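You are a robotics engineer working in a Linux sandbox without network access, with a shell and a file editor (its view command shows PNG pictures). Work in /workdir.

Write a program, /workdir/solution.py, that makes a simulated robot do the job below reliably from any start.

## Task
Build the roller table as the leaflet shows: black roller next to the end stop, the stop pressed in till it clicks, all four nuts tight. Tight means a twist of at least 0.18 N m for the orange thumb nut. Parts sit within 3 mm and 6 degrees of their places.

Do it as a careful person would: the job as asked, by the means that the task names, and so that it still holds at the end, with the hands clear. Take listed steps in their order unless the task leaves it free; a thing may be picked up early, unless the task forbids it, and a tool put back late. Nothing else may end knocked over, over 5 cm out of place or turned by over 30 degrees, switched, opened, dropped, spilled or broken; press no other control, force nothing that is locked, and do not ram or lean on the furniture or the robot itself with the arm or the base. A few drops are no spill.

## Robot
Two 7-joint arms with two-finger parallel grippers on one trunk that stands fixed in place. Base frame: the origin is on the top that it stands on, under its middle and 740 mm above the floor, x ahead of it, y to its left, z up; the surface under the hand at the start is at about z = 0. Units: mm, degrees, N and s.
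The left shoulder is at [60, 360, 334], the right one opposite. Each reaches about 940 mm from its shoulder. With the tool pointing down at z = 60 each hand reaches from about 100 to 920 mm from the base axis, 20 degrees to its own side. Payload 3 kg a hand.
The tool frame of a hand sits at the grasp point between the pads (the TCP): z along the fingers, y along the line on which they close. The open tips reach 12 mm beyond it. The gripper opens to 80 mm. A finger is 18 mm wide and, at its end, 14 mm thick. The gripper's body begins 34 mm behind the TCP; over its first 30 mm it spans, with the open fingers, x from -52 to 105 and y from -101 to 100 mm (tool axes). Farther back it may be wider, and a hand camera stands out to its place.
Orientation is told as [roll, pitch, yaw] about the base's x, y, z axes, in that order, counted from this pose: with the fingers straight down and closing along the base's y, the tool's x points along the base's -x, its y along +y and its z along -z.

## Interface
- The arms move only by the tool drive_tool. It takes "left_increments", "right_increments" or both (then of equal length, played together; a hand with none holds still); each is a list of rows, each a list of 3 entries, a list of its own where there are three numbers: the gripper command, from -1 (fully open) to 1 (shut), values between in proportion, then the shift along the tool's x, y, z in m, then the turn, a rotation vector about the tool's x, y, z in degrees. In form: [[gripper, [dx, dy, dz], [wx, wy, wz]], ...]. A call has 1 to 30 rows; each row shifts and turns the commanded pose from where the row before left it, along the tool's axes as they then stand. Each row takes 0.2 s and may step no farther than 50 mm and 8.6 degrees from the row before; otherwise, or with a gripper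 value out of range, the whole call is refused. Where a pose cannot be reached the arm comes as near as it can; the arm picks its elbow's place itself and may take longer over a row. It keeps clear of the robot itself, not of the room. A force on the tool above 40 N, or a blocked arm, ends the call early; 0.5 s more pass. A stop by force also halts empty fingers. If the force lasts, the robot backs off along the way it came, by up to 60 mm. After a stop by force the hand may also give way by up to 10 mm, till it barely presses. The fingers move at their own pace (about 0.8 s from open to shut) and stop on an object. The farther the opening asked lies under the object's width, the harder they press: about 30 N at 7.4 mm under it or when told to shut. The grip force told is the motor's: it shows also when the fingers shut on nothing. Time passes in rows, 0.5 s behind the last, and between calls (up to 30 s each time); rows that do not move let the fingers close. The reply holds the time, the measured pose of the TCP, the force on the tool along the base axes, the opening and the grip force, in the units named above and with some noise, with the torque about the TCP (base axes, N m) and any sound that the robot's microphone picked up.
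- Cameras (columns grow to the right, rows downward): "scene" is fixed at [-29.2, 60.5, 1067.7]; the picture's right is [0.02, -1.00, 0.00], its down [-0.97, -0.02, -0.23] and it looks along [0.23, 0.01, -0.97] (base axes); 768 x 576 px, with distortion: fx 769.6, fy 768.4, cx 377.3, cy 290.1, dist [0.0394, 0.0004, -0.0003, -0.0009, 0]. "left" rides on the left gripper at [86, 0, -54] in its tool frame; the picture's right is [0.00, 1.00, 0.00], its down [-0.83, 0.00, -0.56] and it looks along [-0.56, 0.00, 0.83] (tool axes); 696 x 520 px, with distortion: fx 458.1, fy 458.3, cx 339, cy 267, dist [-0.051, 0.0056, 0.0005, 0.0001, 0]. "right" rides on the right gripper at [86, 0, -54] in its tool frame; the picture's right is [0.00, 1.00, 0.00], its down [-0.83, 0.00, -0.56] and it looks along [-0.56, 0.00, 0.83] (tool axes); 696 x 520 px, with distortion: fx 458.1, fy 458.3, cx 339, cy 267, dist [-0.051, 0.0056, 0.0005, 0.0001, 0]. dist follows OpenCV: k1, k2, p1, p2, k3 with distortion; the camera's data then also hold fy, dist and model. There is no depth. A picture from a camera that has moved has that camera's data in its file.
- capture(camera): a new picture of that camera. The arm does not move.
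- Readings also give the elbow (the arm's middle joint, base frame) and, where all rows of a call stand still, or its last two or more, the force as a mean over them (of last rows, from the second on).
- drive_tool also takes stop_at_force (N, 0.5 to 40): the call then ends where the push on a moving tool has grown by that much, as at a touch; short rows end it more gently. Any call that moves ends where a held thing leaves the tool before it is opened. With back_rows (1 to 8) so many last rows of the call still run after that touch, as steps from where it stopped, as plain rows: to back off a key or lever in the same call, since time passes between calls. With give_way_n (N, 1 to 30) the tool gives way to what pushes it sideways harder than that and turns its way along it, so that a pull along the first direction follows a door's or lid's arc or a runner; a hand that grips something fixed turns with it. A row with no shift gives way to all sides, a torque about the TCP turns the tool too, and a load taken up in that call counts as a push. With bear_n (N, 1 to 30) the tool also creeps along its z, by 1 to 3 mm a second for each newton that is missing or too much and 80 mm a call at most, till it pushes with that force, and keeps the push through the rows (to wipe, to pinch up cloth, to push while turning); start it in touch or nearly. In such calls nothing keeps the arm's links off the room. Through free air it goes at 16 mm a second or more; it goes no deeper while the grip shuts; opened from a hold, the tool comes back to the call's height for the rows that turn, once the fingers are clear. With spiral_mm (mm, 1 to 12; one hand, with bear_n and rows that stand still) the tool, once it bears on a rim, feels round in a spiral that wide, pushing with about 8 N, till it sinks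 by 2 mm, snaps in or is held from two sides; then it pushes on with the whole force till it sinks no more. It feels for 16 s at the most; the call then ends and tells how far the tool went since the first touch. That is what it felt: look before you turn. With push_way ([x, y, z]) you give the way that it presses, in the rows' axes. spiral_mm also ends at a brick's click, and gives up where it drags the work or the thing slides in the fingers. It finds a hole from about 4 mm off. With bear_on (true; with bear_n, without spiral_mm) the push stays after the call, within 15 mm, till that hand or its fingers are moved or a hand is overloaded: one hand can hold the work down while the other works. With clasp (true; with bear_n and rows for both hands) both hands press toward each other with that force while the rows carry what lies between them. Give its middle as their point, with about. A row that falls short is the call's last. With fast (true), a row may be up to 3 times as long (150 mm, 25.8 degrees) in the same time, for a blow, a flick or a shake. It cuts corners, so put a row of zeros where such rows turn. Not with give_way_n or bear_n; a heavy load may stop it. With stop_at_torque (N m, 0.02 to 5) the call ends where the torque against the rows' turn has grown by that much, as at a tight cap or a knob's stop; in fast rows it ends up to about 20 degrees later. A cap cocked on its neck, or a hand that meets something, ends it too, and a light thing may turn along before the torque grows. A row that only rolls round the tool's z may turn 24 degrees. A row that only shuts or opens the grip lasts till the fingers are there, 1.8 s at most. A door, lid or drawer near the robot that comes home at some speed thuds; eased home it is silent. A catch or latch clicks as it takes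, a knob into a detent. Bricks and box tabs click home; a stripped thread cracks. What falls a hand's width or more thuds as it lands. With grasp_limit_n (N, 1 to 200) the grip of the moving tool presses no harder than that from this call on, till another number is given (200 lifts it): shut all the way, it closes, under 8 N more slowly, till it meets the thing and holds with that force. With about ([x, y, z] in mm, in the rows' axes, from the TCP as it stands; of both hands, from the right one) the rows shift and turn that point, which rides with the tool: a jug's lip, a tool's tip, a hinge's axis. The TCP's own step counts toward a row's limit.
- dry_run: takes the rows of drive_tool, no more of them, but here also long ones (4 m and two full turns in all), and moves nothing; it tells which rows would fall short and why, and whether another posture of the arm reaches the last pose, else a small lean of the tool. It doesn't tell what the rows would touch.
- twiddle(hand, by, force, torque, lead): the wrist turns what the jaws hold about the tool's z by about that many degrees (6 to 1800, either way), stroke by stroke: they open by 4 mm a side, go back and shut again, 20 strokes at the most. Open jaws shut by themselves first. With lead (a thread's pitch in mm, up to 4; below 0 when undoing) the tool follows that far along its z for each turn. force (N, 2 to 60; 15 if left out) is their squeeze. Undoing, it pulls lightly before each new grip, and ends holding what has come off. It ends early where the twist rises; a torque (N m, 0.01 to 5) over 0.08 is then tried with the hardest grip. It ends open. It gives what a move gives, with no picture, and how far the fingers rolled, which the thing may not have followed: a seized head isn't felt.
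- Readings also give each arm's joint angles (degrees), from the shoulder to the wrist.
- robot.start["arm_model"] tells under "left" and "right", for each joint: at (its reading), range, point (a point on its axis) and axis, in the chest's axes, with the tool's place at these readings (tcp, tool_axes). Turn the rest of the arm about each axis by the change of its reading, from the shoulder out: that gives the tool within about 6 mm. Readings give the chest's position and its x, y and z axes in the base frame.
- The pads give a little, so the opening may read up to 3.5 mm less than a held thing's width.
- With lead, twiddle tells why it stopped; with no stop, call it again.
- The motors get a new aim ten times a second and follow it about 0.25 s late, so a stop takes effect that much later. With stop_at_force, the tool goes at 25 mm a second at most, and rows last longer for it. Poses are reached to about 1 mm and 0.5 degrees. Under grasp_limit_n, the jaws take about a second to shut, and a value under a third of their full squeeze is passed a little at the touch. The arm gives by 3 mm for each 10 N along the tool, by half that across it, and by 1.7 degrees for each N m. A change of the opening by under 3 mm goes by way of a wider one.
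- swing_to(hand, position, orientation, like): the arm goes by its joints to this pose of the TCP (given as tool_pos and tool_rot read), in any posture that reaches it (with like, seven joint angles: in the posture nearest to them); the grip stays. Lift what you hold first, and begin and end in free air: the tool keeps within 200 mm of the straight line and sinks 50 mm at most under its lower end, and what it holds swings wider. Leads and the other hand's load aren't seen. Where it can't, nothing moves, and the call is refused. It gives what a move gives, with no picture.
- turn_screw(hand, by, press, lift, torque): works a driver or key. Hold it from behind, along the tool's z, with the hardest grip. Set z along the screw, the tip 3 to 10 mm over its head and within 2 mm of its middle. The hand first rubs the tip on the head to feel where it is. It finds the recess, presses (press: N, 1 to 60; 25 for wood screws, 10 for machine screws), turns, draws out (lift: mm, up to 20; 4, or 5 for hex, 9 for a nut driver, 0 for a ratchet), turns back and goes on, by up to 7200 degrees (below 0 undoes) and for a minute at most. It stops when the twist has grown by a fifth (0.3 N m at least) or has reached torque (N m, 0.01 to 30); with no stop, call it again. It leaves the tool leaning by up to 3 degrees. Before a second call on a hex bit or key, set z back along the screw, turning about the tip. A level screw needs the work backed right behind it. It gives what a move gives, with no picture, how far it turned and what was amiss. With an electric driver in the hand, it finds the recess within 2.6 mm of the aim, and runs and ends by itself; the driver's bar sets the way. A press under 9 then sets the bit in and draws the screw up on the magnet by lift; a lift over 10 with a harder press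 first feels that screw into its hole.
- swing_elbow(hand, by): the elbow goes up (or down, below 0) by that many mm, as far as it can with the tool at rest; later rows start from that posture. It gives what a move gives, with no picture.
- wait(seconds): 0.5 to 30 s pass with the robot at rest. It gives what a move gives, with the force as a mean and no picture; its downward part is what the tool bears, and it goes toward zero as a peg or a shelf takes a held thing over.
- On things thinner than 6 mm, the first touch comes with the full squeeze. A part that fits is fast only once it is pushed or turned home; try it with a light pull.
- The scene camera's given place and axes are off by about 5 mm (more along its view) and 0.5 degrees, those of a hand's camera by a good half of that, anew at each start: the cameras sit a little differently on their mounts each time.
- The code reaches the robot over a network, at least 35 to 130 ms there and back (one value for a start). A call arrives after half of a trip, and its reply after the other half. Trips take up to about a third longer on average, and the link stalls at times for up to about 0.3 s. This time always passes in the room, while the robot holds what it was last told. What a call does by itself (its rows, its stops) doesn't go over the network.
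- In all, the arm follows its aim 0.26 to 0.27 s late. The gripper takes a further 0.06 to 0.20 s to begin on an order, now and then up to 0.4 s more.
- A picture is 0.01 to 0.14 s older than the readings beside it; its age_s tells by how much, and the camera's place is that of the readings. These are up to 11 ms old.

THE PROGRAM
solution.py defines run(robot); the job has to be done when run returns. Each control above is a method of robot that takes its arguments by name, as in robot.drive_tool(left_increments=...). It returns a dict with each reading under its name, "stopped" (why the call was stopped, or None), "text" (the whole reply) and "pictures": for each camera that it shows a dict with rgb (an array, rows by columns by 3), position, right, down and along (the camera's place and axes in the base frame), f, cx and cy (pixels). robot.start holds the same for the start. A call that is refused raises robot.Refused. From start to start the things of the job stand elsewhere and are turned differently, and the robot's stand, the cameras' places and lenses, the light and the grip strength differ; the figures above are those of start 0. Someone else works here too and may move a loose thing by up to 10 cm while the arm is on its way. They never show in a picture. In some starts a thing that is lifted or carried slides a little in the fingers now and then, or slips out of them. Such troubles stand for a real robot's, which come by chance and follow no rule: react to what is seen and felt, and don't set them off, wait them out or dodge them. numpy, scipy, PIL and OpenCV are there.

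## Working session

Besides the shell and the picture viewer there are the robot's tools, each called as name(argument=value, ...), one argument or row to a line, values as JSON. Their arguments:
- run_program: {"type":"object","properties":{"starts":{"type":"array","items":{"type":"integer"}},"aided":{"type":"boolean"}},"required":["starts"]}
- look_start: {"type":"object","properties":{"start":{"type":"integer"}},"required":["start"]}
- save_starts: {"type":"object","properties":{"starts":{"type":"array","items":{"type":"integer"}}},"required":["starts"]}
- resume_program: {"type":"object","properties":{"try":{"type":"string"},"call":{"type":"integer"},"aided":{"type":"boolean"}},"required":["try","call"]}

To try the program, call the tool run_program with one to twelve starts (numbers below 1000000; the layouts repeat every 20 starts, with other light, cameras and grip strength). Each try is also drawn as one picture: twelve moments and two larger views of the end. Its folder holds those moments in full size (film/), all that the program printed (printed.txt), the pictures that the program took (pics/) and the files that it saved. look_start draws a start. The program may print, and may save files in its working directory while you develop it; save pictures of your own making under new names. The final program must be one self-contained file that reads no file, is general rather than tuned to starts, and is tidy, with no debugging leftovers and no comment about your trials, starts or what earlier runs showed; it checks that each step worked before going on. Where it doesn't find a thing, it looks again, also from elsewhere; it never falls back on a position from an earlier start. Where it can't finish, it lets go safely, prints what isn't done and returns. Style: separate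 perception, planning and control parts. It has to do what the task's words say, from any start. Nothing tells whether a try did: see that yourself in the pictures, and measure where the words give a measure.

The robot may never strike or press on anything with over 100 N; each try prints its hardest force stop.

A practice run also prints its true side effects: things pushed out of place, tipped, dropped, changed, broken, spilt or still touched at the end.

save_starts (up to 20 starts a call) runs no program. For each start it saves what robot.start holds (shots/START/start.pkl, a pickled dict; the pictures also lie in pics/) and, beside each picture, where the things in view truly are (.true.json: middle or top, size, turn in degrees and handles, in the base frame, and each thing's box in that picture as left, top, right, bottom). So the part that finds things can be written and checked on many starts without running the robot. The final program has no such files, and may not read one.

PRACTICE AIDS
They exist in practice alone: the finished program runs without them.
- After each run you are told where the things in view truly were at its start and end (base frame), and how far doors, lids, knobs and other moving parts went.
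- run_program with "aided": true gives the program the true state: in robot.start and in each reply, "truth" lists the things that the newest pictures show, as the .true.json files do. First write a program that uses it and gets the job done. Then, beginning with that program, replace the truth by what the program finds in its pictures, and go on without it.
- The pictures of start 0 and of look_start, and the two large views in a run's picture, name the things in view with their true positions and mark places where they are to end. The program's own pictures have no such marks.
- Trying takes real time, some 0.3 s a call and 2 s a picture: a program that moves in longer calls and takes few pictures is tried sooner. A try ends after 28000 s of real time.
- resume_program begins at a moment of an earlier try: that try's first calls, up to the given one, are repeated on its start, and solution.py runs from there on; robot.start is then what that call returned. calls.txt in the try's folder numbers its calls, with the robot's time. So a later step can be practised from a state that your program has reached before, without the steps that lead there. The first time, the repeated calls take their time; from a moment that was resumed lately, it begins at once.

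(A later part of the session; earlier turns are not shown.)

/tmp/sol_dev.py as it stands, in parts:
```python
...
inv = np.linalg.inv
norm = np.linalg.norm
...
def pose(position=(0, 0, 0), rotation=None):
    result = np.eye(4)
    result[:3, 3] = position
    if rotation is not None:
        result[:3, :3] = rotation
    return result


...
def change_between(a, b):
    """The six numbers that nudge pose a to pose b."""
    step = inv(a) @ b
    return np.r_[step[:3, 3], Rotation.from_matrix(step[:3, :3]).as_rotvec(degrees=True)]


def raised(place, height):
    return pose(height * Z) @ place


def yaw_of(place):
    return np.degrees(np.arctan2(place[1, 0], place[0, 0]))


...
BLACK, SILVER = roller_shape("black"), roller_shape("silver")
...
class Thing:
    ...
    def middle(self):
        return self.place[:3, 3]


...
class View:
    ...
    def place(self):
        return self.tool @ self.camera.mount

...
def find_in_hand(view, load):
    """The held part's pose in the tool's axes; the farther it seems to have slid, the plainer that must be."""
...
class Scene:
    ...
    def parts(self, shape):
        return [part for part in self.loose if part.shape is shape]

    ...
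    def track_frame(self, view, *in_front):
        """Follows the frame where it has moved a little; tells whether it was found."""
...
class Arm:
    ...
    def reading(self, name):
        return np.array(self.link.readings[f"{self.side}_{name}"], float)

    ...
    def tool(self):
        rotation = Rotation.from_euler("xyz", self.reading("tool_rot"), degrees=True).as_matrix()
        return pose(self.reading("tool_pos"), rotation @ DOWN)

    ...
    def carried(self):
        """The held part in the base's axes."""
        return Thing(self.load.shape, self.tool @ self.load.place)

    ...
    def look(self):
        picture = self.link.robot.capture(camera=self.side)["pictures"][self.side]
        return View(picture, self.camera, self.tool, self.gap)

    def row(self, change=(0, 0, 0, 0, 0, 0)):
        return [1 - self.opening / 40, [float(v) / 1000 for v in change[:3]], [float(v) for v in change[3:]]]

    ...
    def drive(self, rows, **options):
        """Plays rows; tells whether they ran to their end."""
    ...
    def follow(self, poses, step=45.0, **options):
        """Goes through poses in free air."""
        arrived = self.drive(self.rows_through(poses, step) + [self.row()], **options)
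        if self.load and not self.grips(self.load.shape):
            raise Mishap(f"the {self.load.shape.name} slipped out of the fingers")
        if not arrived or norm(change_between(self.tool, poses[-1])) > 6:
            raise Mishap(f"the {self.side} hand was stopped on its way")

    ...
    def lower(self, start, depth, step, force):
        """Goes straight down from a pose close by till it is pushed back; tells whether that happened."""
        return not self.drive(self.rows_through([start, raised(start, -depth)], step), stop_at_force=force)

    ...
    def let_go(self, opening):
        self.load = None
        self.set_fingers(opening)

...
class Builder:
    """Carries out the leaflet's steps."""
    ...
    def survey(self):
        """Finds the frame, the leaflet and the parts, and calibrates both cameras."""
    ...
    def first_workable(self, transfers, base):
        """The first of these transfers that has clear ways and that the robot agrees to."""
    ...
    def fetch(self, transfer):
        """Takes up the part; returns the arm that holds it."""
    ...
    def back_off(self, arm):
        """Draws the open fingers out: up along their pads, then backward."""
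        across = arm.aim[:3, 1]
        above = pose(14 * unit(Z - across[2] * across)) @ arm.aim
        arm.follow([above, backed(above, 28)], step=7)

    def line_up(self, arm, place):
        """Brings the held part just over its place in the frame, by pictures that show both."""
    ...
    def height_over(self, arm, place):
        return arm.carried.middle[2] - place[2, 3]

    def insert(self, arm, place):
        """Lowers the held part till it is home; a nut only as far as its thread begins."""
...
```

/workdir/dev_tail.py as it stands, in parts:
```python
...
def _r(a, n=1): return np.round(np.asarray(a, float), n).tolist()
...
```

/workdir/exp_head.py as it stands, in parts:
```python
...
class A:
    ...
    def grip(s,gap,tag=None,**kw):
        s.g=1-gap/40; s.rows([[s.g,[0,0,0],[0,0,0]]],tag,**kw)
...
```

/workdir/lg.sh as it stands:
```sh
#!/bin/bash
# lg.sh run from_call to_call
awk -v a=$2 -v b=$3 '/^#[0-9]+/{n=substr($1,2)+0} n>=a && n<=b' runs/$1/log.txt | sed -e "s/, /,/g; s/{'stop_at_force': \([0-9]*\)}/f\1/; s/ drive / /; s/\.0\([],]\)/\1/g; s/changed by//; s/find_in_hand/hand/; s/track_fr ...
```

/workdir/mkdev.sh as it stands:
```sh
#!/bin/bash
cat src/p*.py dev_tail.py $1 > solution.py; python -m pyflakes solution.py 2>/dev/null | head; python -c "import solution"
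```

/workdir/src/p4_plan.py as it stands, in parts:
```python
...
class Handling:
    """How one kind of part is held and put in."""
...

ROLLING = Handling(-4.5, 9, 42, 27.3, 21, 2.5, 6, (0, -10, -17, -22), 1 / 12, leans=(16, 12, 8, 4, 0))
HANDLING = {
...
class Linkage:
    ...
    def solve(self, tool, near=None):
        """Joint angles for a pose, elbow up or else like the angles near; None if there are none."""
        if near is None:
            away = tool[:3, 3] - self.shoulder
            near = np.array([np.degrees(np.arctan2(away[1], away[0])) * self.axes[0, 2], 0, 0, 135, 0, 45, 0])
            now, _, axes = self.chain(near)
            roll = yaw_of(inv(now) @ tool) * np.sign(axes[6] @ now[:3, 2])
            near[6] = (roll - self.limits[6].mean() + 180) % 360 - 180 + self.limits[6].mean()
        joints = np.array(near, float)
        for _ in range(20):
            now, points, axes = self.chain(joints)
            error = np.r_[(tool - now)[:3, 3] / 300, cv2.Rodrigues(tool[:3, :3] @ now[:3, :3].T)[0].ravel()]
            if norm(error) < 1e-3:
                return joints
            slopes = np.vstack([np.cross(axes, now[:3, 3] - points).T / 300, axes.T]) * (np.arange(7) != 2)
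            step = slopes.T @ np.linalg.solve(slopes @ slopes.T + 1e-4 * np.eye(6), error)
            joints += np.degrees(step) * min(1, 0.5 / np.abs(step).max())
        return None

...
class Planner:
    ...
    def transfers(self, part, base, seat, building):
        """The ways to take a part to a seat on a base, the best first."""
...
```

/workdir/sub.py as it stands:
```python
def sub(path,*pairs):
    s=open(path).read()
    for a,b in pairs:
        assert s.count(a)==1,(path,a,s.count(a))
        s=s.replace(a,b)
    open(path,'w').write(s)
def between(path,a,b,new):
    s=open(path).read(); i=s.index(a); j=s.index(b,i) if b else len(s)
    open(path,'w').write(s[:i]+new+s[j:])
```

View /workdir/start0/pics/000_scene.png

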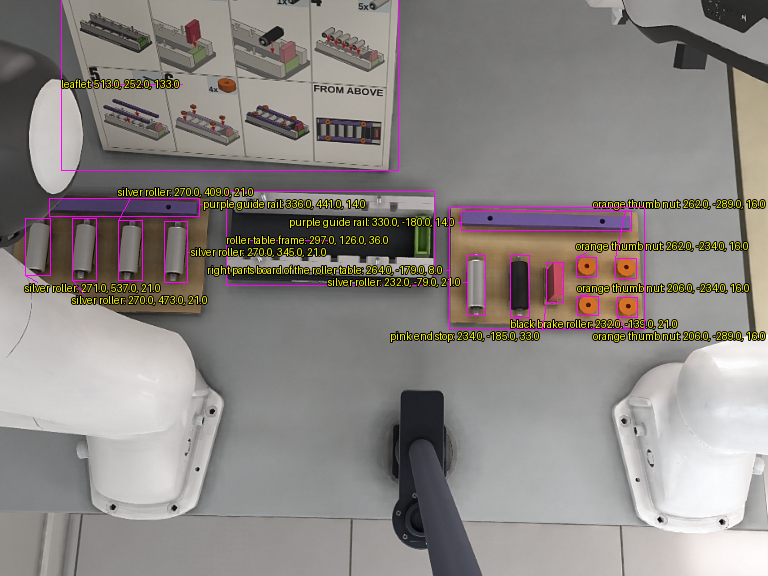

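```bash
cd /workdir && cat runs/016_start2/printed.txt | head -40; ./lg.sh 016_start2 40 90 220
```

```text
air 40.0 41.5 42.0 1.4 42.0
air 39.7 42.8 43.1 1.4 43.1
air 40.0 43.3 43.1 1.3 43.1
air 39.8 44 44.0 1.0 44.0
air 39.9 38 37.6 1.3 37.6
touch 0.4 ['snap']
bear 6 0.3 [-0.5 -1.5  6.2] [-0.04  0.01 -0.04] ['snap']
['snap']
roller 24.2 27.3 27.3 1.4 27.3 still row 1.3
roller 24.2 28 27.8 1.0 27.8 still row 1.3
roller 24.1 28.6 28.9 1.1 28.9 still row 1.3
roller 24.0 29.5 30.0 1.1 30.0 still row 1.4
#40 81.8 r1  [349.3,-169.6,340.5] [0,34.2,-0.1] F [0.2,0,-1.1] T -0.03 gap 44.0 q [10,133,20]  
#41 82.9 wait r0  [349.3,-169.6,340.5] [0,34.2,-0.1] F [0.6,-0.2,0.8] T 0.0 gap 44.0 q [10,133,20]  
#42 84.3 r1  [348.8,-169.9,340.3] [0,34.2,-0.1] F [1.1,-1.2,0.9] T -0.02 gap 39.9 q [10,133,20]  
#43 85.6 r1  [348.8,-169.9,340.3] [0,34.2,-0.1] F [-0.8,-0.8,0.2] T -0.02 gap 37.6 q [10,133,20]  
#44 86.8 wait r0  [348.8,-169.9,340.3] [0,34.2,-0.1] F [-0.1,-0.7,0.6] T 0.01 gap 37.6 q [10,133,20]  
#45 dry every row is in reach
   plan (0,'right',4.4,[234,-182,33],[0.8,0,19.7],[0,25,0],[142,0,55],0) 10
#46 90.1 r11  [255.2,-180.5,97.8] [-0.3,25.1,0.9] F [-0.8,0.6,-0.2] T 0.0 gap 35.7 q [17,166,15]  
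#47 look
   fit refit end stop [-1.48,-0.55,-0,-0,-0,-1.96] 0.9 68
#48 93.7 r14 f6 [234.2,-183,53.5] [-0.2,25,-0.9] F [0.5,0.2,0.9] T 0.02 gap 35.7 q [19,168,13]  
#49 94.7 r1  [234.2,-183,53.4] [-0.1,25,-0.9] F [0.2,-0.6,0.2] T 0.0 gap 11.9 q [19,168,13]  
#50 96.0 r3  [233.8,-183.2,65.8] [-0.2,25,-0.9] F [0.1,0.6,-0.1] T -0.02 gap 11.8 q [19,168,14]  
#51 98.7 r10  [267.6,7.5,97.9] [0.2,24.9,6.6] F [0.2,0.1,0.1] T 0.03 gap 11.8 q [25,140,33]  
#52 look
   fit hand end stop [-0.15,-0.01,0.61,0,0.07,-0.33] 0.87 48
   fit frame [0.08,-0.09,0,0,-0,-0.04] 0.87 133
#53 100.3 r3  [268.5,7.9,94.5] [0.2,24.9,7.1] F [0.1,0.7,0] T 0.0 gap 11.8 q [24,140,33]  
#54 101.4 r2  [268.5,7.7,92.3] [0.2,24.9,7.1] F [-0.4,-0.6,0] T -0.01 gap 11.8 q [24,140,33]  
#55 105.4 r23 f5 [267.7,7.5,75.2] [0.1,24.9,7] F [0.5,1.1,-3.1] T -0.02 gap 11.8 q [24,140,33] row 17: touch ['heard: snap']
   height 0.41
#56 107.7 r8 {'bear_n': 6,'bear_on': True} [267.7,7.5,75.1] [0.1,25,7] F [-0.5,-1.5,6.2] T -0.04 gap 11.8 q [24,140,33]  
   height 0.31
#57 108.7 r1  [267.7,7.7,73.4] [0.1,25,7] F [-0.1,-0.1,0.9] T 0.02 gap 21.6 q [24,140,33]  
#58 110.8 r7  [279.6,8.9,113.5] [0.1,25,7] F [0.1,-0.4,-0.6] T -0.01 gap 21.6 q [24,139,33]  
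#59 dry every row is in reach
   plan (0,'right',5.7,[230,-136,21],[-0.8,0,8.9],[0,-10,0],[100,0,41],12) 82
#60 120.2 r27  [238.6,-136,77.6] [-0.2,-9.9,-180] F [0,0.1,-0.4] T 0.0 gap 41.8 q [35,170,-154]  
#61 122.0 swing r0  [239,-135.5,78] [-0.2,-9.9,-179.9] F [1.1,0.2,-0.5] T -0.03 gap 41.8 q [8,171,-152]  
#62 123.0 r2  [239.3,-136.5,79.1] [-0.1,-9.9,-180] F [-0.4,0.3,-0.2] T 0.02 gap 41.8 q [8,171,-152]  
#63 look
   fit refit black [0,0.68,-0,0,-0,-0.06] 0.99 140
#64 126.5 r13 f6 [229.7,-137,29.2] [-0.1,-9.9,-180] F [-0.2,-0.2,0.3] T 0.0 gap 41.8 q [9,167,-166]  
#65 128.2 r1  [229.8,-136.9,29.3] [-0.2,-9.9,-179.9] F [0.2,-1.1,0.2] T 0.0 gap 25.8 q [9,167,-166]  
#66 129.7 r4  [230.5,-136.7,41.4] [-0.1,-9.9,-180] F [-0.1,0.5,-1] T 0.01 gap 24.2 q [6,169,-162]  
#67 131.2 r4  [229.7,-136.7,49.4] [0.1,-10.3,-180] F [-0.4,-0.1,-0.6] T -0.01 gap 24.2 q [5,169,-159]  
#68 135.6 r23 {'stop_at_force': 2.5} [229.8,-136.9,29.8] [0.1,-10.2,-180] F [0.4,0.7,0.8] T 0.03 gap 24.2 q [8,167,-165] row 19: touch 
#69 137.0 r1  [229.8,-136.9,29.8] [0.1,-10.3,-180] F [-0.1,-0.2,-0.3] T 0.02 gap 27.3 q [8,167,-165]  
#70 138.1 wait r0  [229.8,-136.9,29.8] [0.1,-10.2,-180] F [-0.1,0.1,0.8] T 0.01 gap 27.3 q [8,167,-165]  
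#71 139.2 r1  [229.8,-136.9,29.9] [0.1,-10.2,-180] F [-0.4,0.1,1.2] T 0.01 gap 24.1 q [8,167,-165]  
#72 140.5 r1  [229.8,-136.9,29.8] [0.1,-10.2,-180] F [-0.3,0.1,-1] T -0.02 gap 26.9 q [8,167,-165]  
#73 141.6 r1  [229.8,-136.9,29.8] [0.1,-10.2,-180] F [-0.1,-0.4,-0.6] T 0.02 gap 24.2 q [8,167,-165]  
#74 142.6 r1  [229.8,-136.9,29.8] [0.1,-10.2,-180] F [-0.5,0.2,0.6] T 0.04 gap 27.8 q [8,167,-165]  
#75 143.8 wait r0  [229.8,-136.9,29.8] [0.1,-10.2,-180] F [-0.5,0.1,0.9] T 0.0 gap 27.8 q [8,167,-165]  
#76 144.8 r1  [229.8,-136.9,29.9] [0.1,-10.2,-180] F [-0.6,0.2,0.9] T -0.03 gap 24.1 q [8,167,-165]  
#77 146.1 r1  [229.8,-136.9,29.8] [0.1,-10.2,-180] F [0.5,0.4,0.1] T -0.01 gap 28.1 q [8,167,-165]  
#78 147.1 r1  [229.9,-136.9,29.9] [0.1,-10.2,180] F [0.8,-0.6,1.1] T 0.0 gap 24.1 q [8,167,-165]  
#79 148.2 r1  [230,-137,30.9] [0.1,-10.2,180] F [0,-0.3,0.2] T -0.01 gap 28.9 q [8,168,-165]  
#80 149.3 wait r0  [230,-137,30.8] [0.1,-10.2,180] F [1.3,-0.4,-0.1] T 0.01 gap 28.9 q [8,168,-165]  
#81 150.3 r1  [230,-137,30.8] [0.1,-10.2,180] F [0.1,-0.2,0.3] T 0.02 gap 23.8 q [8,168,-165]  
#82 151.6 r1  [230,-137,30.8] [0.1,-10.2,180] F [0.3,-0.4,0.8] T 0.02 gap 29.2 q [8,168,-165]  
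#83 152.8 r1  [230,-137.1,30.8] [0.1,-10.2,180] F [0.2,0.2,0.1] T -0.01 gap 24.0 q [8,168,-165]  
#84 153.9 r1  [230,-137,30.7] [0.1,-10.2,180] F [0.1,0.5,-0.7] T -0.04 gap 30.0 q [8,167,-165]  
#85 155.0 wait r0  [230,-137,30.8] [0.1,-10.2,180] F [-0.6,0.4,0] T 0.05 gap 30.0 q [8,167,-165]  
#86 156.2 r1  [229.7,-136.4,30.8] [0.1,-10.2,-180] F [-1.4,1,0.4] T 0.01 gap 23.9 q [8,167,-165]  
#87 157.6 r1  [229.7,-136.4,30.8] [0.1,-10.2,-180] F [0.4,0.6,0.5] T 0.03 gap 30.1 q [8,167,-165]  
#88 158.7 r1  [229.6,-136.4,30.8] [0.1,-10.2,-180] F [0.1,0.2,0.7] T 0.02 gap 24.4 q [8,167,-165]  
#89 160.1 r1  [229.7,-136.4,30.7] [0.1,-10.2,-180] F [-0.3,0.4,-0.2] T 0.01 gap 39.9 q [8,167,-165]  
#90 162.4 r8  [235,-136.1,72.5] [0.1,-10.2,-180] F [0.5,0.1,-0.2] T 0.0 gap 39.9 q [3,171,-152]  
```

```bash
cd /workdir && python sm2.py 015_start0 015_start1 015_start2 015_start3 015_start4 015_start5 | cut -c1-330
```

```text
##### 015_start0

28 end stop R t30 x1 l0 hand(0.3,-0.2,-0.1,0|0.86) h0.1
42 black R t-10 x-1 l12 hand(0.3,-0.1,-0.4,-0|0.75) h1.8 !61 end stop is no longer in its socket
61 recover !65 end stop is no longer in its socket
65 recover !69 end stop is no longer in its socket
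69 recover !73 end stop is no longer in its socket
73 recover !77 end stop is no longer in its socket
77 recover !81 end stop is no longer in its socket !81 end stop is no longer in its socket !84 end stop, silver roller, silver roller, silver roller, silver roller, silver roller, rail, rail, nut, nut, nut, nut
##### 015_start1

28 end stop R t25 x1 l0 hand(-0.0,0.0,0.0,0|0.71) h-0.0
42 black R t-10 x-1 l12 hand(-0.4,-0.0,-0.2,0|0.66) h-0.1
56 silver R t15 x1 l8 hand(-0.3,0.0,0.5,1|0.83) h7.3 h0.6
76 silver L t15 x23 l0 hand(-0.4,0.0,0.7,1|0.75) h-0.2
92 silver L t20 x2 l0 hand(-0.3,0.1,0.4,1|0.85) h8.5 h12.5 h19.6 h9.5 h19.3 h12.5 !134 silver roller does not go in
134 recover
142 silver L t20 x2 l0 hand(-0.4,0.1,0.3,1|0.85) h12.4 h12.4 h18.9 h8.7 h19.2 h19.7 !184 silver roller does not go in
184 recover
192 silver L t20 x2 l0 hand(-0.2,0.1,0.2,1|0.85) fr(-0.1,-1.1,0.1|0.74,168) h17.2 h0.1
212 silver L t20 x2 l16 hand(-0.1,0.1,-1.5,-0|0.81) h12.1 h12.2 h18.5 h-0.4
244 silver L t25 x2 l16 hand(-0.1,0.1,-0.1,1|0.76) h-0.3
258 rail L t-10 x-5 l0 hand(-0.4,0.1,0.0,0|0.62) h1.8
272 rail R t10 x-3 l0 !280 rail slipped out of fingers
280 recover
282 rail R t10 x-3 l0 hand(-0.2,-0.1,0.3,-0|0.65) h2.8 fr(-0.3,-0.6,0.3|0.62,42) !296 rail does not show in its place
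296 recover
300 nut R t25 x2 l0 R t0 x0 l0 hand(-0.7,-0.1,1.2,1|0.57) h6.2
327 tighten  fr(0.2,-0.1,0.1|0.96,51) straddle right 300
566 nut R t35 x2 l0 R t0 x0 l0 hand(0.4,-0.0,-0.3,2|0.66) h5.7 fr(0.5,0.4,-0.1|0.98,56)
596 tighten  straddle right 306
717 nut R t30 x2 l0 R t0 x0 l0 hand(0.2,-0.1,0.1,2|0.65) fr(-0.3,0.1,-0.1|0.98,53) h6.4 fr(0.8,-0.5,0.1|0.75,52)
745 tighten  straddle right 300
1079 nut R t35 x2 l0 R t0 x0 l0 hand(-0.3,-0.2,0.1,2|0.63) fr(0.0,0.4,-0.0|0.69,36) h6.1 fr(0.4,-0.5,-0.2|1.0,12) fr(0.4,-0.5,-0.2|1.0,12)
1107 tighten  straddle right 306 !1536 The roller table is built.
##### 015_start2

28 end stop R t25 x1 l0 hand(0.1,-0.1,0.2,0|0.92) h-0.8 !47 end stop does not click
47 recover
54 black R t-10 x-1 l12 hand(0.3,-0.1,-0.4,-0|0.75) h1.4
68 silver R t15 x11 l8 hand(-0.3,-0.0,-0.1,1|0.8) h1.0
82 silver L t25 x19 l0 hand(0.0,-0.2,0.3,-0|0.84) h18.5 h1.6
104 silver L t25 x19 l0 !110 silver roller slipped out of fingers
110 recover
114 silver L t25 x19 l0 hand(-0.2,0.2,0.9,-1|0.77) h9.0 h0.6
134 silver L t30 x2 l8 hand(-0.1,-0.1,-0.0,0|0.67) h6.8 h5.7
154 silver L t30 x19 l16 hand(-0.0,0.1,-1.3,-4|0.83) h6.9 h7.8 h5.0
180 rail L t20 x-2 l0 hand(-0.2,0.0,0.1,0|0.61) h2.7
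195 rail R t10 x-3 l0 !203 rail slipped out of fingers
203 recover
205 rail R t10 x-3 l0 !208 rail is no longer where it was
208 recover
212 rail R t10 x-3 l0 !215 rail is no longer where it was
215 recover
221 rail R t10 x-3 l0 !224 rail is no longer where it was
224 recover
228 rail R t10 x-3 l0 !231 rail is no longer where it was
231 recover
237 rail R t10 x-3 l0 !240 rail is no longer where it was !240 rail is no longer where it was !243 rail, nut, nut, nut, nut
##### 015_start3

30 end stop R t30 x1 l0 hand(0.3,0.0,-2.1,-0|0.8) h-1.0 !46 end stop is no longer in its socket
46 recover !50 end stop is no longer in its socket
50 recover !54 end stop is no longer in its socket
54 recover !58 end stop is no longer in its socket
58 recover !62 end stop is no longer in its socket
62 recover !66 end stop is no longer in its socket !66 end stop is no longer in its socket !69 end stop, black roller, silver roller, silver roller, silver roller, silver roller, silver roller, rail, rail, nut, nut, nut, nut
##### 015_start4

32 end stop R t25 x1 l0 hand(0.4,-0.5,0.2,0|0.88) h1.2
46 black R t-10 x-1 l12 hand(0.1,-0.3,-0.2,0|0.7) h-0.5
60 silver L t30 x19 l8 hand(-0.3,-0.3,0.7,-1|0.84) h0.3
77 silver L t25 x19 l0 hand(-0.4,-0.1,0.6,-1|0.82) h0.6
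92 silver L t25 x19 l0 hand(0.1,-0.2,0.7,-1|0.85) h14.2 h0.8
112 silver L t20 x2 l16 hand(-0.3,-0.2,-0.2,1|0.8) h-0.2
126 silver L t25 x2 l16 hand(-0.4,-0.2,-0.3,1|0.79) h-0.1
140 rail L t15 x-3 l0 hand(-0.2,-0.2,0.3,-0|0.66) h0.2
154 rail R t10 x-3 l0 !158 rail is no longer where it was
158 recover
162 rail R t10 x-3 l0 hand(0.4,-0.4,0.6,-0|0.72) h0.7 fr(-0.3,-0.0,0.1|1.0,12) fr(-0.3,-0.0,0.1|1.0,12)
178 nut R t25 x2 l0 L t0 x0 l0 hand(0.2,-0.2,-0.0,0|0.62) h7.8 h5.7
207 tighten  straddle left 300
296 nut R t35 x2 l0 R t0 x0 l0 hand(1.3,-0.4,-0.9,1|0.66) h5.1 fr(0.6,0.5,-0.0|0.85,26) fr(0.6,0.5,-0.0|0.85,26)
326 tighten  straddle right 306
425 nut R t35 x2 l0 L t0 x0 l0 hand(-0.2,-0.2,0.1,1|0.66) h6.0
456 tighten  straddle left 300
550 nut R t30 x2 l0 R t0 x0 l0 hand(1.2,-0.4,-0.9,1|0.65) fr(-1.1,0.1,-0.3|0.78,27) fr(-0.2,0.3,-0.6|0.75,32) h7.9 fr(-0.7,-0.5,0.2|0.94,33) h7.2
587 tighten  straddle right 300 !656 The roller table is built.
##### 015_start5

28 end stop R t25 x1 l0 hand(0.7,0.0,0.2,-1|0.85) h0.1
42 black R t-10 x-1 l12 hand(0.4,0.1,0.0,0|0.68) h9.2 h9.7 h19.6 h12.0 h20.0 h19.6 !86 black roller does not go in
86 recover
94 black R t-10 x-1 l12 hand(-0.0,0.1,-0.2,0|0.69) h-0.3
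108 silver L t0 x17 l12 hand(-0.9,-0.1,0.4,-1|0.78) h8.6 h8.8 h12.5 h3.8
143 silver L t20 x24 l0 hand(-0.0,-0.1,-1.0,-4|0.75) h20.6 h5.6
163 silver L t20 x2 l0 hand(-0.1,0.0,0.2,1|0.83) h8.5 h14.3 h18.9 h6.6 h19.3 h20.0 !205 silver roller does not go in
205 recover
213 silver L t20 x2 l0 hand(-0.4,0.1,0.1,1|0.83) h19.7 h18.9 h18.9 h12.1 h19.4 h12.9 !255 silver roller does not go in
255 recover
263 silver L t20 x2 l0 hand(-0.1,0.0,0.1,1|0.84) h19.6 h5.3
283 silver L t20 x2 l16 hand(-0.3,0.0,0.0,1|0.84) h8.9 h11.5 h9.8 h7.7 h19.0 h18.8 !325 silver roller does not go in
325 recover
333 silver L t20 x2 l16 hand(-0.2,0.0,-0.3,1|0.78) h18.7 h8.0 h14.1 h4.3
365 silver L t30 x19 l16 !373 silver roller slipped out of fingers
373 recover
377 silver L t30 x19 l16 hand(-0.0,0.2,0.3,-0|0.77) h5.2
391 rail L t15 x-3 l0 !398 left hand has no clear way
398 recover hand(0.2,0.1,0.5,-0|0.83)
406 rail L t15 x-3 l0 !413 left hand has no clear way
413 recover hand(-0.1,0.1,0.3,-0|0.79)
421 rail L t15 x-3 l0 !428 left hand has no clear way
428 recover hand(-0.2,0.1,0.5,-0|0.8)
436 rail L t15 x-3 l0 !439 rail is no longer where it was
439 recover
443 rail L t25 x-2 l0 !450 left hand has no clear way
450 recover
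454 rail L t25 x-2 l0 !461 left hand has no clear way !461 left hand has no clear way hand(0.1,0.0,0.5,-0|0.74) !468 rail, rail, nut, nut, nut, nut
```

```bash
cd /workdir && grep -l spiral *.py src/*.py src_014/*.py runs/*/log.txt runs/*/printed.txt runs/*/calls.txt 2>/dev/null | head; ./lg.sh 015_start1 100 135 200
```

```text
#100 look
   fit hand silver [-0.26,0.14,0.38,0,0.54,-0.01] 0.85 82
   fit frame [0.11,0.3,0,-0,0,0.13] 0.76 168
#101 221.3 l3  [285.7,167.9,76.2] [0,19.2,-1.5] F [1.1,0.4,-0.5] T 0.03 gap 24.1 q [15,163,17]  
#102 222.3 l2  [285.3,167.7,74.6] [0,19.2,-1.5] F [0.1,-1.2,-1.5] T 0.01 gap 24.1 q [15,163,17]  
#103 226.0 l28 {'stop_at_force': 2.5} [285.7,168.1,59.1] [0,19.2,-1.5] F [-1.2,0.4,-1.5] T -0.01 gap 24.1 q [15,163,17] row 16: touch 
   height 8.46
   height 8.46
#104 227.8 l6  [285.2,168.4,80.2] [0,19.2,-1.5] F [0.4,0.7,-0.2] T -0.01 gap 24.1 q [15,163,17]  
#105 229.3 l4  [285.3,167.4,80.2] [0,19.2,-1.5] F [-0.1,0.2,0.2] T -0.02 gap 23.8 q [15,163,18]  
#106 look
   fit hand silver [-0,-0.03,0.01,-0,-0.03,0] 0.85 82
   fit frame [0.13,-0.12,0,0,0,-0.02] 0.75 167
#107 231.1 l3  [285.5,168,76.5] [0,19.5,-1.2] F [-0.3,0.2,-1.1] T 0.0 gap 23.8 q [15,163,17]  
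#108 232.1 l2  [285.6,167.6,74.6] [-0.1,19.5,-1.2] F [0.8,0.4,0] T -0.01 gap 23.8 q [15,163,17]  
#109 235.2 l28 {'stop_at_force': 2.5} [285.7,167.8,63.1] [-0.1,19.5,-1.2] F [-0.9,-0.6,0.4] T 0.01 gap 23.8 q [15,163,17] row 13: touch 
   height 12.48
   height 12.48
#110 236.9 l5  [285.3,167.9,81] [0,19.5,-1.2] F [0.2,0,-0.1] T -0.03 gap 23.8 q [15,163,17]  
#111 238.3 l4  [285.2,167.8,80.8] [0.1,19,-1.7] F [-2,-0.7,-0.1] T -0.02 gap 23.8 q [15,164,18]  
#112 look
   fit hand silver [0.02,0.01,-0.08,-0,-0.8,0.05] 0.84 82
   fit frame [-0.06,0.26,0,0,0,-0.03] 0.69 170
#113 240.1 l3  [286.6,167.6,77] [0.4,20.1,-1.6] F [0.6,0.2,-0.6] T 0.0 gap 23.8 q [14,162,18]  
#114 241.1 l2  [286.7,167.6,74.7] [0.4,20.1,-1.6] F [-0.8,0.7,-1.3] T -0.03 gap 23.8 q [14,162,18]  
#115 243.1 l28 {'stop_at_force': 2.5} [286.9,168,70.3] [-0.2,19.9,-1.3] F [-0.3,-0.6,0.4] T 0.0 gap 23.8 q [14,163,17] row 7: touch 
   height 19.61
   height 19.61
#116 244.5 l4  [286.4,168.4,80.5] [-0.2,20,-1.3] F [-0.1,-0.2,-1.3] T -0.01 gap 23.8 q [15,163,17]  
#117 245.9 l4  [284.4,168.1,81.2] [0.4,20.1,-1.6] F [-0.2,-0.1,-0.7] T 0.02 gap 23.8 q [15,163,18]  
#118 look
   fit hand silver [-0.01,0,-0,0,-0,0.03] 0.85 82
   fit frame [-0.11,-0.08,0,0,0,-0.01] 0.78 165
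#119 247.6 l3  [284.5,168,76.8] [0.4,20.1,-1.6] F [-0.2,0,-0.9] T -0.04 gap 23.8 q [15,163,18]  
#120 248.8 l2  [284.3,168.1,74.7] [-0.2,20,-1.8] F [0.3,0.4,-0.7] T 0.01 gap 23.8 q [15,163,17]  
#121 252.4 l28 {'stop_at_force': 2.5} [284.1,167.1,60.2] [-0.2,20,-1.8] F [0.4,0,-0.3] T -0.01 gap 23.8 q [15,162,16] row 15: touch 
   height 9.52
   height 9.52
#122 254.3 l6  [284.3,168.1,80.3] [-0.3,20.3,-1.8] F [-0.2,-0.3,-0.4] T -0.01 gap 23.8 q [15,163,16]  
#123 255.7 l4  [287.6,168.2,81] [0.2,20.4,-1.1] F [-0.1,-1.1,-1.2] T -0.03 gap 23.8 q [14,162,18]  
#124 look
   fit hand silver [0,-0,-0,0,-0,0.01] 0.84 82
   fit frame [0.34,0.09,0,0,0,0.06] 0.72 175
#125 257.6 l3  [287.4,167.5,76.1] [0.2,20.4,-1.1] F [-0.4,-0.4,0] T 0.0 gap 23.8 q [15,162,18]  
#126 258.6 l2  [287.3,167.5,74.9] [-0.2,19.9,-1.2] F [0.1,0.1,-0.8] T 0.0 gap 23.8 q [15,163,17]  
#127 260.6 l28 {'stop_at_force': 2.5} [287.4,167.7,70] [0.3,19.9,-1.6] F [0,0.1,0] T -0.01 gap 23.8 q [15,162,18] row 7: touch 
   height 19.31
   height 19.31
#128 262.0 l4  [287.2,167.6,80.5] [0.3,20,-1.6] F [0.3,0.1,-0.4] T 0.0 gap 23.8 q [15,163,18]  
#129 263.5 l4  [283.3,167.9,80.5] [-0.1,20.2,-1.2] F [-0.1,0.1,0] T -0.02 gap 23.8 q [15,163,17]  
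#130 look
   fit hand silver [0.01,-0,-0.02,-0,-0.17,0.01] 0.85 82
   fit frame [-0.24,-0.1,0,-0,0,0.06] 0.74 162
#131 265.2 l3  [283.2,167.9,76.6] [-0.1,20.2,-1.2] F [-0.2,0.2,-0.4] T 0.0 gap 23.8 q [15,163,17]  
#132 266.2 l2  [283.4,167.1,74.3] [-0.1,20.2,-1.2] F [-0.3,0.9,-0.2] T -0.01 gap 23.8 q [15,163,17]  
#133 269.4 l28 {'stop_at_force': 2.5} [283.7,167.5,63.2] [-0.1,20.1,-1.7] F [-0.9,-0.5,-1.4] T -0.04 gap 23.8 q [15,162,16] row 13: touch 
   height 12.5
   height 12.5
#134 271.0 l5  [283.6,168.1,81.6] [-0.2,20.6,-1.8] F [-0.5,0.2,-0.5] T -0.01 gap 23.8 q [15,163,17]  
silver: the silver roller does not go in
== recover
== put_down
#135 273.9 l11  [293.9,410.4,55.2] [0,20.5,1.3] F [0.1,0,-0.5] T -0.02 gap 23.8 q [-7,170,-3]  
```

```bash
cd /workdir && python - <<'E'
from sub import *
sub('src/p4_plan.py',
("""            if norm(error) < 1e-3:
                return joints
""","""            if norm(error) < 1e-3:
                if free_roll:
                    joints[6] = (joints[6] - middle + 180) % 360 - 180 + middle
                return joints
"""),
("""        if near is None:
            away = tool""","""        free_roll, middle = near is None, self.limits[6].mean()
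        if free_roll:
            away = tool"""),
("""            roll = yaw_of(inv(now) @ tool) * np.sign(axes[6] @ now[:3, 2])
            near[6] = (roll - self.limits[6].mean() + 180) % 360 - 180 + self.limits[6].mean()
""","""            near[6] = yaw_of(inv(now) @ tool) * np.sign(axes[6] @ now[:3, 2])
"""),
("Handling(-4.5, 9, 42, 27.3,","Handling(-4.5, 9, 42, 28.5,"))
E
cat > x2.py <<'E'

def run(robot):
    b = Builder(robot); b.survey(); seat = b.scene.seats[3]
    report = lambda *a: _print(*a)
    for k, want in ((3, 2), (4, 20)):
        seat = b.scene.seats[k]; frame = b.scene.frame.place
        part = sorted(b.scene.parts(SILVER), key=lambda p: abs(p.middle[1] - 330))[0]
        trs = sorted(b.planner.transfers(part, frame, seat.place, True), key=lambda t: t.cost + abs(abs(t.grip[0, 3]) - want) / 3)
        tr = b.first_workable(trs, frame); arm = b.fetch(tr); report('grip', _r(tr.grip[:3, 3]), _r(tr.seat[2, 2], 3))
        for dx, dy, f in ((1.5, 0, 4), (-1.8, 0, 4), (2.8, 0, 6), (-2.8, 0.8, 6), (0, 1.5, 6)):
            goal = b.line_up(arm, tr.seat @ pose((dx, dy, 0))); f0 = b.scene.frame.place.copy(); l0 = arm.load.place.copy()
            arm.lower(goal, 32, 1.2, 3); hs = [round(b.height_over(arm, tr.seat), 1)]; ts = []
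            for _ in range(3):
                if hs[-1] < 3: break
                t0 = b.link.readings['clock']
                arm.drive([arm.row()] * 3, bear_n=f, spiral_mm=3.5, push_way=(-arm.tool[2, :3]).tolist())
                hs.append(round(b.height_over(arm, tr.seat), 1)); ts.append((round(b.link.readings['clock'] - t0, 1), _r(arm.reading('ft_force'))))
            off = change_between(f0 @ tr.seat, arm.carried.place)
            arm.follow([raised(arm.aim, 30 - b.height_over(arm, tr.seat))], step=5)
            v = arm.look(); p = find_in_hand(v, arm.load); b.scene.track_frame(v, arm.carried)
            report((dx, dy, f), hs, ts, 'off', _r(off[:2]), 'frame', _r(change_between(f0, b.scene.frame.place)[[0, 1, 5]]), 'hand', _r(change_between(l0, p)[[0, 2, 4]]))
        b.insert(arm, tr.seat); seat.part = Thing(SILVER, b.scene.frame.place @ seat.place); arm.let_go(28.5); b.back_off(arm)
E
./mkdev.sh x2.py
```

```text
(no output)
```

run_program(
  starts=[1,5],
)

```text
start 1: the program ran to its end; ended at 325 s after 144 calls; force stops 0; side effects: none; picture: runs/017_start1/film.png
truly, at the start (base frame, mm): roller table frame middle [283.0, 136.0, 36.0], turned -91.0 degrees; silver roller middle [289.0, 537.0, 21.0], turned -89.0 degrees; silver roller middle [290.0, 473.0, 21.0], turned -89.0 degrees; silver roller middle [291.0, 409.0, 21.0], turned -89.0 degrees; silver roller middle [293.0, 345.0, 21.0], turned -89.0 degrees; silver roller middle [230.0, -76.0, 21.0], turned -90.0 degrees; black brake roller middle [230.0, -136.0, 21.0], turned -90.0 degrees; purple guide rail middle [357.0, 442.0, 14.0], turned -89.0 degrees; purple guide rail middle [329.0, -176.0, 14.0], turned -90.0 degrees; orange thumb nut middle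 [205.0, -231.0, 16.0], turned -90.0 degrees; orange thumb nut middle [205.0, -286.0, 16.0], turned -90.0 degrees; orange thumb nut middle [261.0, -231.0, 16.0], turned -90.0 degrees; orange thumb nut middle [261.0, -286.0, 16.0], turned -90.0 degrees; pink end stop middle [233.0, -182.0, 33.0], turned -90.0 degrees; leaflet middle [544.0, 137.0, 133.0], turned -90.0 degrees; right parts board of the roller table middle [263.0, -176.0, 8.0], turned -90.0 degrees
truly, at the end (base frame, mm): roller table frame middle [283.0, 137.0, 36.0], turned -91.0 degrees; silver roller middle [289.0, 536.0, 21.0], turned -89.0 degrees; silver roller middle [290.0, 472.0, 21.0], turned -89.0 degrees; silver roller middle [283.0, 172.0, 41.0], turned -91.0 degrees; silver roller middle [283.0, 131.0, 41.0], turned -91.0 degrees; silver roller middle [230.0, -76.0, 21.0], turned -90.0 degrees; black brake roller middle [230.0, -136.0, 21.0], turned -90.0 degrees; purple guide rail middle [357.0, 442.0, 14.0], turned -89.0 degrees; purple guide rail middle [329.0, -176.0, 14.0], turned -90.0 degrees; orange thumb nut middle [205.0, -231.0, 16.0], turned -90.0 degrees; orange thumb nut middle [205.0, -286.0, 16.0], turned -90.0 degrees; orange thumb nut middle [261.0, -231.0, 16.0], turned -90.0 degrees; orange thumb nut middle [261.0, -286.0, 16.0], turned -90.0 degrees; pink end stop middle [233.0, -182.0, 33.0], turned -90.0 degrees; leaflet middle [544.0, 137.0, 133.0], turned -90.0 degrees; left parts board of the roller table middle [291.0, 440.0, 8.0], turned -89.0 degrees
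grip [1.6, 0.0, 9.9] 1.0
(1.5, 0, 4) [np.float64(19.5), np.float64(-0.1)] [(6.5, [0.5, 0.4, 1.2])] off [0.3, 0.6] frame [-0.3, -0.1, 0.1] hand [-0.0, 0.1, -0.5]
(-1.8, 0, 4) [np.float64(12.1), np.float64(-0.2)] [(9.6, [-0.5, 0.8, 0.2])] off [-1.0, 0.0] frame [-0.5, 0.0, 0.0] hand [-0.0, 0.2, 0.6]
(2.8, 0, 6) [np.float64(19.6), np.float64(12.5), np.float64(10.1), np.float64(8.6)] [(3.7, [-0.5, 0.0, 1.1]), (5.1, [0.4, -0.1, 2.0]), (4.3, [0.2, -0.2, 0.7])] off [-1.0, 1.0] frame [-0.7, 0.1, -0.0] hand [0.4, -1.2, -8.1]
(-2.8, 0.8, 6) [np.float64(20.0), np.float64(9.0), np.float64(9.1), np.float64(8.0)] [(3.5, [-0.2, 0.7, 0.7]), (4.1, [-0.1, -0.9, 0.5]), (17.2, [0.1, -1.0, 3.6])] off [-7.5, 3.5] frame [-1.3, 0.6, 0.3] hand [2.3, 1.0, -0.2]
(0, 1.5, 6) [np.float64(22.9), np.float64(8.5), np.float64(6.7), np.float64(6.5)] [(3.9, [-0.2, -1.1, -0.4]), (5.5, [0.5, -1.2, 1.4]), (3.5, [-0.1, -0.2, 0.8])] off [-3.2, 0.6] frame [-0.3, -0.6, 0.1] hand [2.7, 2.5, 13.7]
grip [18.6, 0.0, 9.9] 1.0
(1.5, 0, 4) [np.float64(19.5), np.float64(-0.1)] [(7.3, [0.3, 0.4, 1.2])] off [0.2, 0.3] frame [0.0, 0.1, -0.0] hand [-0.0, 0.4, 0.8]
(-1.8, 0, 4) [np.float64(0.0)] [] off [-0.5, -0.4] frame [-0.1, 0.3, 0.1] hand [-0.0, 0.9, 2.2]
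(2.8, 0, 6) [np.float64(19.3), np.float64(-0.2)] [(7.2, [0.0, -0.4, -0.5])] off [-0.3, -0.2] frame [0.1, 0.2, -0.0] hand [-0.0, 0.3, -0.8]
(-2.8, 0.8, 6) [np.float64(19.2), np.float64(4.7), np.float64(3.5), np.float64(3.3)] [(10.4, [-0.1, 1.2, 2.1]), (5.4, [0.3, -0.8, 0.5]), (3.9, [-0.1, -0.4, 0.8])] off [-0.5, 0.4] frame [-0.1, -0.4, -0.0] hand [1.4, 2.6, 10.0]
(0, 1.5, 6) [np.float64(11.6), np.float64(2.0)] [(3.4, [1.4, -0.1, -0.9])] off [1.5, -0.4] frame [0.1, 0.0, -0.0] hand [-1.5, 5.7, 6.1]

start 5: the program crashed; ended at 73 s after 31 calls; force stops 0; side effects: none; picture: runs/017_start5/film.png
truly, at the start (base frame, mm): roller table frame middle [265.0, 136.0, 36.0], turned -86.0 degrees; silver roller middle [282.0, 410.0, 21.0], turned -93.0 degrees; silver roller middle [279.0, 346.0, 21.0], turned -93.0 degrees; silver roller middle [238.0, -76.0, 21.0], turned -88.0 degrees; black brake roller middle [240.0, -136.0, 21.0], turned -88.0 degrees; purple guide rail middle [350.0, 439.0, 14.0], turned -93.0 degrees; purple guide rail middle [341.0, -172.0, 14.0], turned -88.0 degrees; orange thumb nut middle [219.0, -232.0, 16.0], turned -88.0 degrees; orange thumb nut middle [222.0, -287.0, 16.0], turned -88.0 degrees; orange thumb nut middle [275.0, -229.0, 16.0], turned -88.0 degrees; orange thumb nut middle [277.0, -284.0, 16.0], turned -88.0 degrees; pink end stop middle [245.0, -182.0, 33.0], turned -88.0 degrees; leaflet middle [522.0, 118.0, 133.0], turned -94.0 degrees; right parts board of the roller table middle [275.0, -174.0, 8.0], turned -88.0 degrees
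truly, at the end (base frame, mm): roller table frame middle [265.0, 136.0, 36.0], turned -86.0 degrees; silver roller middle [282.0, 410.0, 21.0], turned -93.0 degrees; silver roller middle [279.0, 346.0, 21.0], turned -93.0 degrees; silver roller middle [238.0, -76.0, 21.0], turned -88.0 degrees; black brake roller middle [240.0, -136.0, 21.0], turned -88.0 degrees; purple guide rail middle [350.0, 439.0, 14.0], turned -93.0 degrees; purple guide rail middle [341.0, -172.0, 14.0], turned -88.0 degrees; orange thumb nut middle [219.0, -232.0, 16.0], turned -88.0 degrees; orange thumb nut middle [222.0, -287.0, 16.0], turned -88.0 degrees; orange thumb nut middle [275.0, -229.0, 16.0], turned -88.0 degrees; orange thumb nut middle [277.0, -284.0, 16.0], turned -88.0 degrees; pink end stop middle [245.0, -182.0, 33.0], turned -88.0 degrees; left parts board of the roller table middle [284.0, 442.0, 8.0], turned -93.0 degrees; leaflet middle [522.0, 118.0, 133.0], turned -94.0 degrees; green cloth middle [458.0, -706.0, 15.0]; blue cloth middle [241.0, -758.0, 18.0]
Traceback (most recent call last):
  File "solution.py", line 1687, in run
    tr = b.first_workable(trs, frame); arm = b.fetch(tr); report('grip', _r(tr.grip[:3, 3]), _r(tr.seat[2, 2], 3))
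                                             ~~~~~~~^^^^
  File "solution.py", line 1378, in fetch
    self.travel(arm, backed(part.place @ transfer.grip, STANDOFF), handling.opening)
    ~~~~~~~~~~~^^^^^^^^^^^^^^^^^^^^^^^^^^^^^^^^^^^^^^^^^^^^^^^^^^^^^^^^^^^^^^^^^^^^^
  File "solution.py", line 1262, in travel
    arm.follow(route)
    ~~~~~~~~~~^^^^^^^
  File "solution.py", line 1190, in follow
    raise Mishap(f"the {self.side} hand was stopped on its way")
<run_path>.Mishap: the left hand was stopped on its way
```

```bash
cd /workdir && ./lg.sh 017_start5 24 40 260; grep -n "spiral" runs/017_start1/log.txt | sed -e "s/{'bear_n': \([0-9]\), 'spiral_mm': 3.5}/b\1/" | cut -c1-420
```

```text
#24 look
#25 52.1 r15  [274.4,115.3,143.6] [0,14.9,45.1] F [0.4,-0.4,0.8] T -0.01 gap 80.3 q [25,122,22]  
#26 look
#27 54.6 r9  [313.6,41.3,157.7] [-0.1,34.1,-0.1] F [0.5,-0.5,0.9] T 0.01 gap 80.3 q [22,126,36]  
#28 look
   scene fra:264,150,0/-86 lea:427,125,0/-94 rai:341,-172,14/92 end:246,-181,33/3 nut:219,-232,18/0 nut:222,-287,18/0 nut:275,-229,18/0 nut:277,-284,18/0 bla:240,-136,21/2 sil:238,-76,21/2 rai:350,438,14/87 sil:286,474,21/-3 sil:283,410,21/-3 sil:289,537,21/17
#29 69.7 r21  [378,-540.3,341.1] [0,34.3,-0.2] F [0.4,-0.5,-0.1] T -0.02 gap 80.3 q [-12,129,-18]  
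#30 dry every row is in reach
   plan (0,'left',13.4,[280,346,21],[11.6,0,9.9],[0,20,0],[20,0,41],0) 14
#31 73.1 l13  [314.5,344.3,76.4] [-0.2,19.8,-2.8] F [0.6,0.5,0.4] T 0.01 gap 42.2 q [3,168,-0]  
47:#41 97.5 drive l3 b4 [286.1, 130.2, 50.2] [-0.4, 20.5, -1.5] F [0.5, 0.4, 1.2] T -0.03 gap 24.0 q [18.0, 158.0, 20.0] row 3 (left): it sank and bears again, or is held from two sides ['the left tool went since the first touch: [-1.1, 1.0, -19.4]']
62:#49 117.2 drive l3 b4 [284.6, 129.8, 50.1] [-0.1, 19.7, -1.6] F [-0.5, 0.8, 0.2] T 0.04 gap 24.0 q [18.0, 158.0, 21.0] row 3 (left): it sank and bears again, or is held from two sides ['the left tool went since the first touch: [0.2, 0.4, -0.1]']
77:#57 129.7 drive l3 b6 [287.4, 130.0, 62.6] [0.2, 18.6, -1.0] F [-0.5, 0.0, 1.1] T 0.01 gap 24.0 q [19.0, 159.0, 23.0] row 3 (left): it sank and bears again, or is held from two sides ['the left tool went since the first touch: [-1.5, 0.2, -6.3]']
79:#58 134.8 drive l3 b6 [285.1, 130.8, 60.2] [-0.4, 18.5, -1.9] F [0.4, -0.1, 2.0] T -0.03 gap 24.0 q [19.0, 160.0, 21.0] row 3 (left): it sank and bears again, or is held from two sides ['the left tool went since the first touch: [-2.4, 0.9, -2.5]']
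81:#59 139.1 drive l3 b6 [284.6, 130.9, 58.7] [-0.1, 18.2, -0.4] F [0.2, -0.2, 0.7] T 0.05 gap 24.0 q [19.0, 160.0, 22.0] row 3 (left): it sank and bears again, or is held from two sides ['the left tool went since the first touch: [-0.5, 0.2, -1.3]']
96:#67 151.2 drive l3 b6 [284.8, 130.5, 59.4] [0.0, 28.9, -1.4] F [-0.2, 0.7, 0.7] T -0.02 gap 24.0 q [18.0, 154.0, 18.0] row 3 (left): it sank and bears again, or is held from two sides ['the left tool went since the first touch: [0.4, -0.9, -8.5]']
98:#68 155.3 drive l3 b6 [283.7, 131.5, 59.5] [-0.3, 28.9, -2.0] F [-0.1, -0.9, 0.5] T -0.01 gap 24.0 q [18.0, 154.0, 18.0] row 3 (left): it sank and bears again, or is held from two sides ['the left tool went since the first touch: [-1.1, 0.9, 0.4]']
100:#69 172.5 drive l3 b6 [279.7, 134.0, 58.4] [-0.3, 29.1, -5.5] F [0.1, -1.0, 3.6] T 0.01 gap 24.0 q [18.0, 154.0, 17.0]  ['the left tool went since the first touch: [-3.9, 2.5, -1.2]']
115:#77 184.4 drive l3 b6 [287.7, 131.7, 58.1] [1.2, 29.8, 0.5] F [-0.2, -1.1, -0.4] T -0.03 gap 24.0 q [17.0, 152.0, 20.0] row 3 (left): it sank and bears again, or is held from two sides ['the left tool went since the first touch: [-2.6, -1.1, -12.0]']
117:#78 189.9 drive l3 b6 [287.2, 132.7, 56.3] [0.6, 29.6, 0.0] F [0.5, -1.2, 1.4] T -0.08 gap 24.0 q [17.0, 153.0, 19.0] row 3 (left): it sank and bears again, or is held from two sides ['the left tool went since the first touch: [-0.5, 1.0, -1.2]']
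119:#79 193.4 drive l3 b6 [286.8, 132.3, 56.1] [0.8, 29.8, 0.1] F [-0.1, -0.2, 0.8] T -0.04 gap 24.2 q [17.0, 153.0, 19.0] row 3 (left): it sank and bears again, or is held from two sides ['the left tool went since the first touch: [-0.3, -0.3, -0.1]']
157:#102 237.8 drive l3 b4 [302.5, 172.5, 51.1] [-0.2, 19.4, -1.1] F [0.3, 0.4, 1.2] T -0.03 gap 23.8 q [15.0, 160.0, 16.0] row 3 (left): it sank and bears again, or is held from two sides ['the left tool went since the first touch: [-1.3, -0.2, -19.8]']
185:#117 266.1 drive l3 b6 [301.7, 172.0, 50.3] [0.3, 17.7, -1.2] F [0.0, -0.4, -0.5] T -0.02 gap 23.8 q [15.0, 161.0, 18.0] row 3 (left): it sank and bears again, or is held from two sides ['the left tool went since the first touch: [-2.7, -0.2, -19.9]']
200:#125 285.5 drive l3 b6 [301.0, 172.0, 55.2] [0.4, 17.0, -0.7] F [-0.1, 1.2, 2.1] T 0.0 gap 23.8 q [15.0, 162.0, 19.0] row 3 (left): it sank and bears again, or is held from two sides ['the left tool went since the first touch: [1.7, -0.7, -2.5]']
202:#126 290.9 drive l3 b6 [301.3, 172.4, 54.0] [0.1, 16.9, -1.6] F [0.3, -0.8, 0.5] T 0.04 gap 24.1 q [15.0, 162.0, 18.0] row 3 (left): it sank and bears again, or is held from two sides ['the left tool went since the first touch: [0.3, 0.6, -1.0]']
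204:#127 294.8 drive l3 b6 [301.5, 172.4, 53.9] [-0.2, 16.7, -1.5] F [-0.1, -0.4, 0.8] T 0.04 gap 24.1 q [16.0, 162.0, 17.0] row 3 (left): it sank and bears again, or is held from two sides ['the left tool went since the first touch: [0.2, 0.0, -0.1]']
219:#135 308.9 drive l3 b6 [300.3, 172.3, 53.0] [-0.1, 8.9, -0.9] F [1.4, -0.1, -0.9] T 0.01 gap 24.1 q [17.0, 167.0, 23.0] row 3 (left): it sank and bears again, or is held from two sides ['the left tool went since the first touch: [0.2, -1.2, -7.8]']
```

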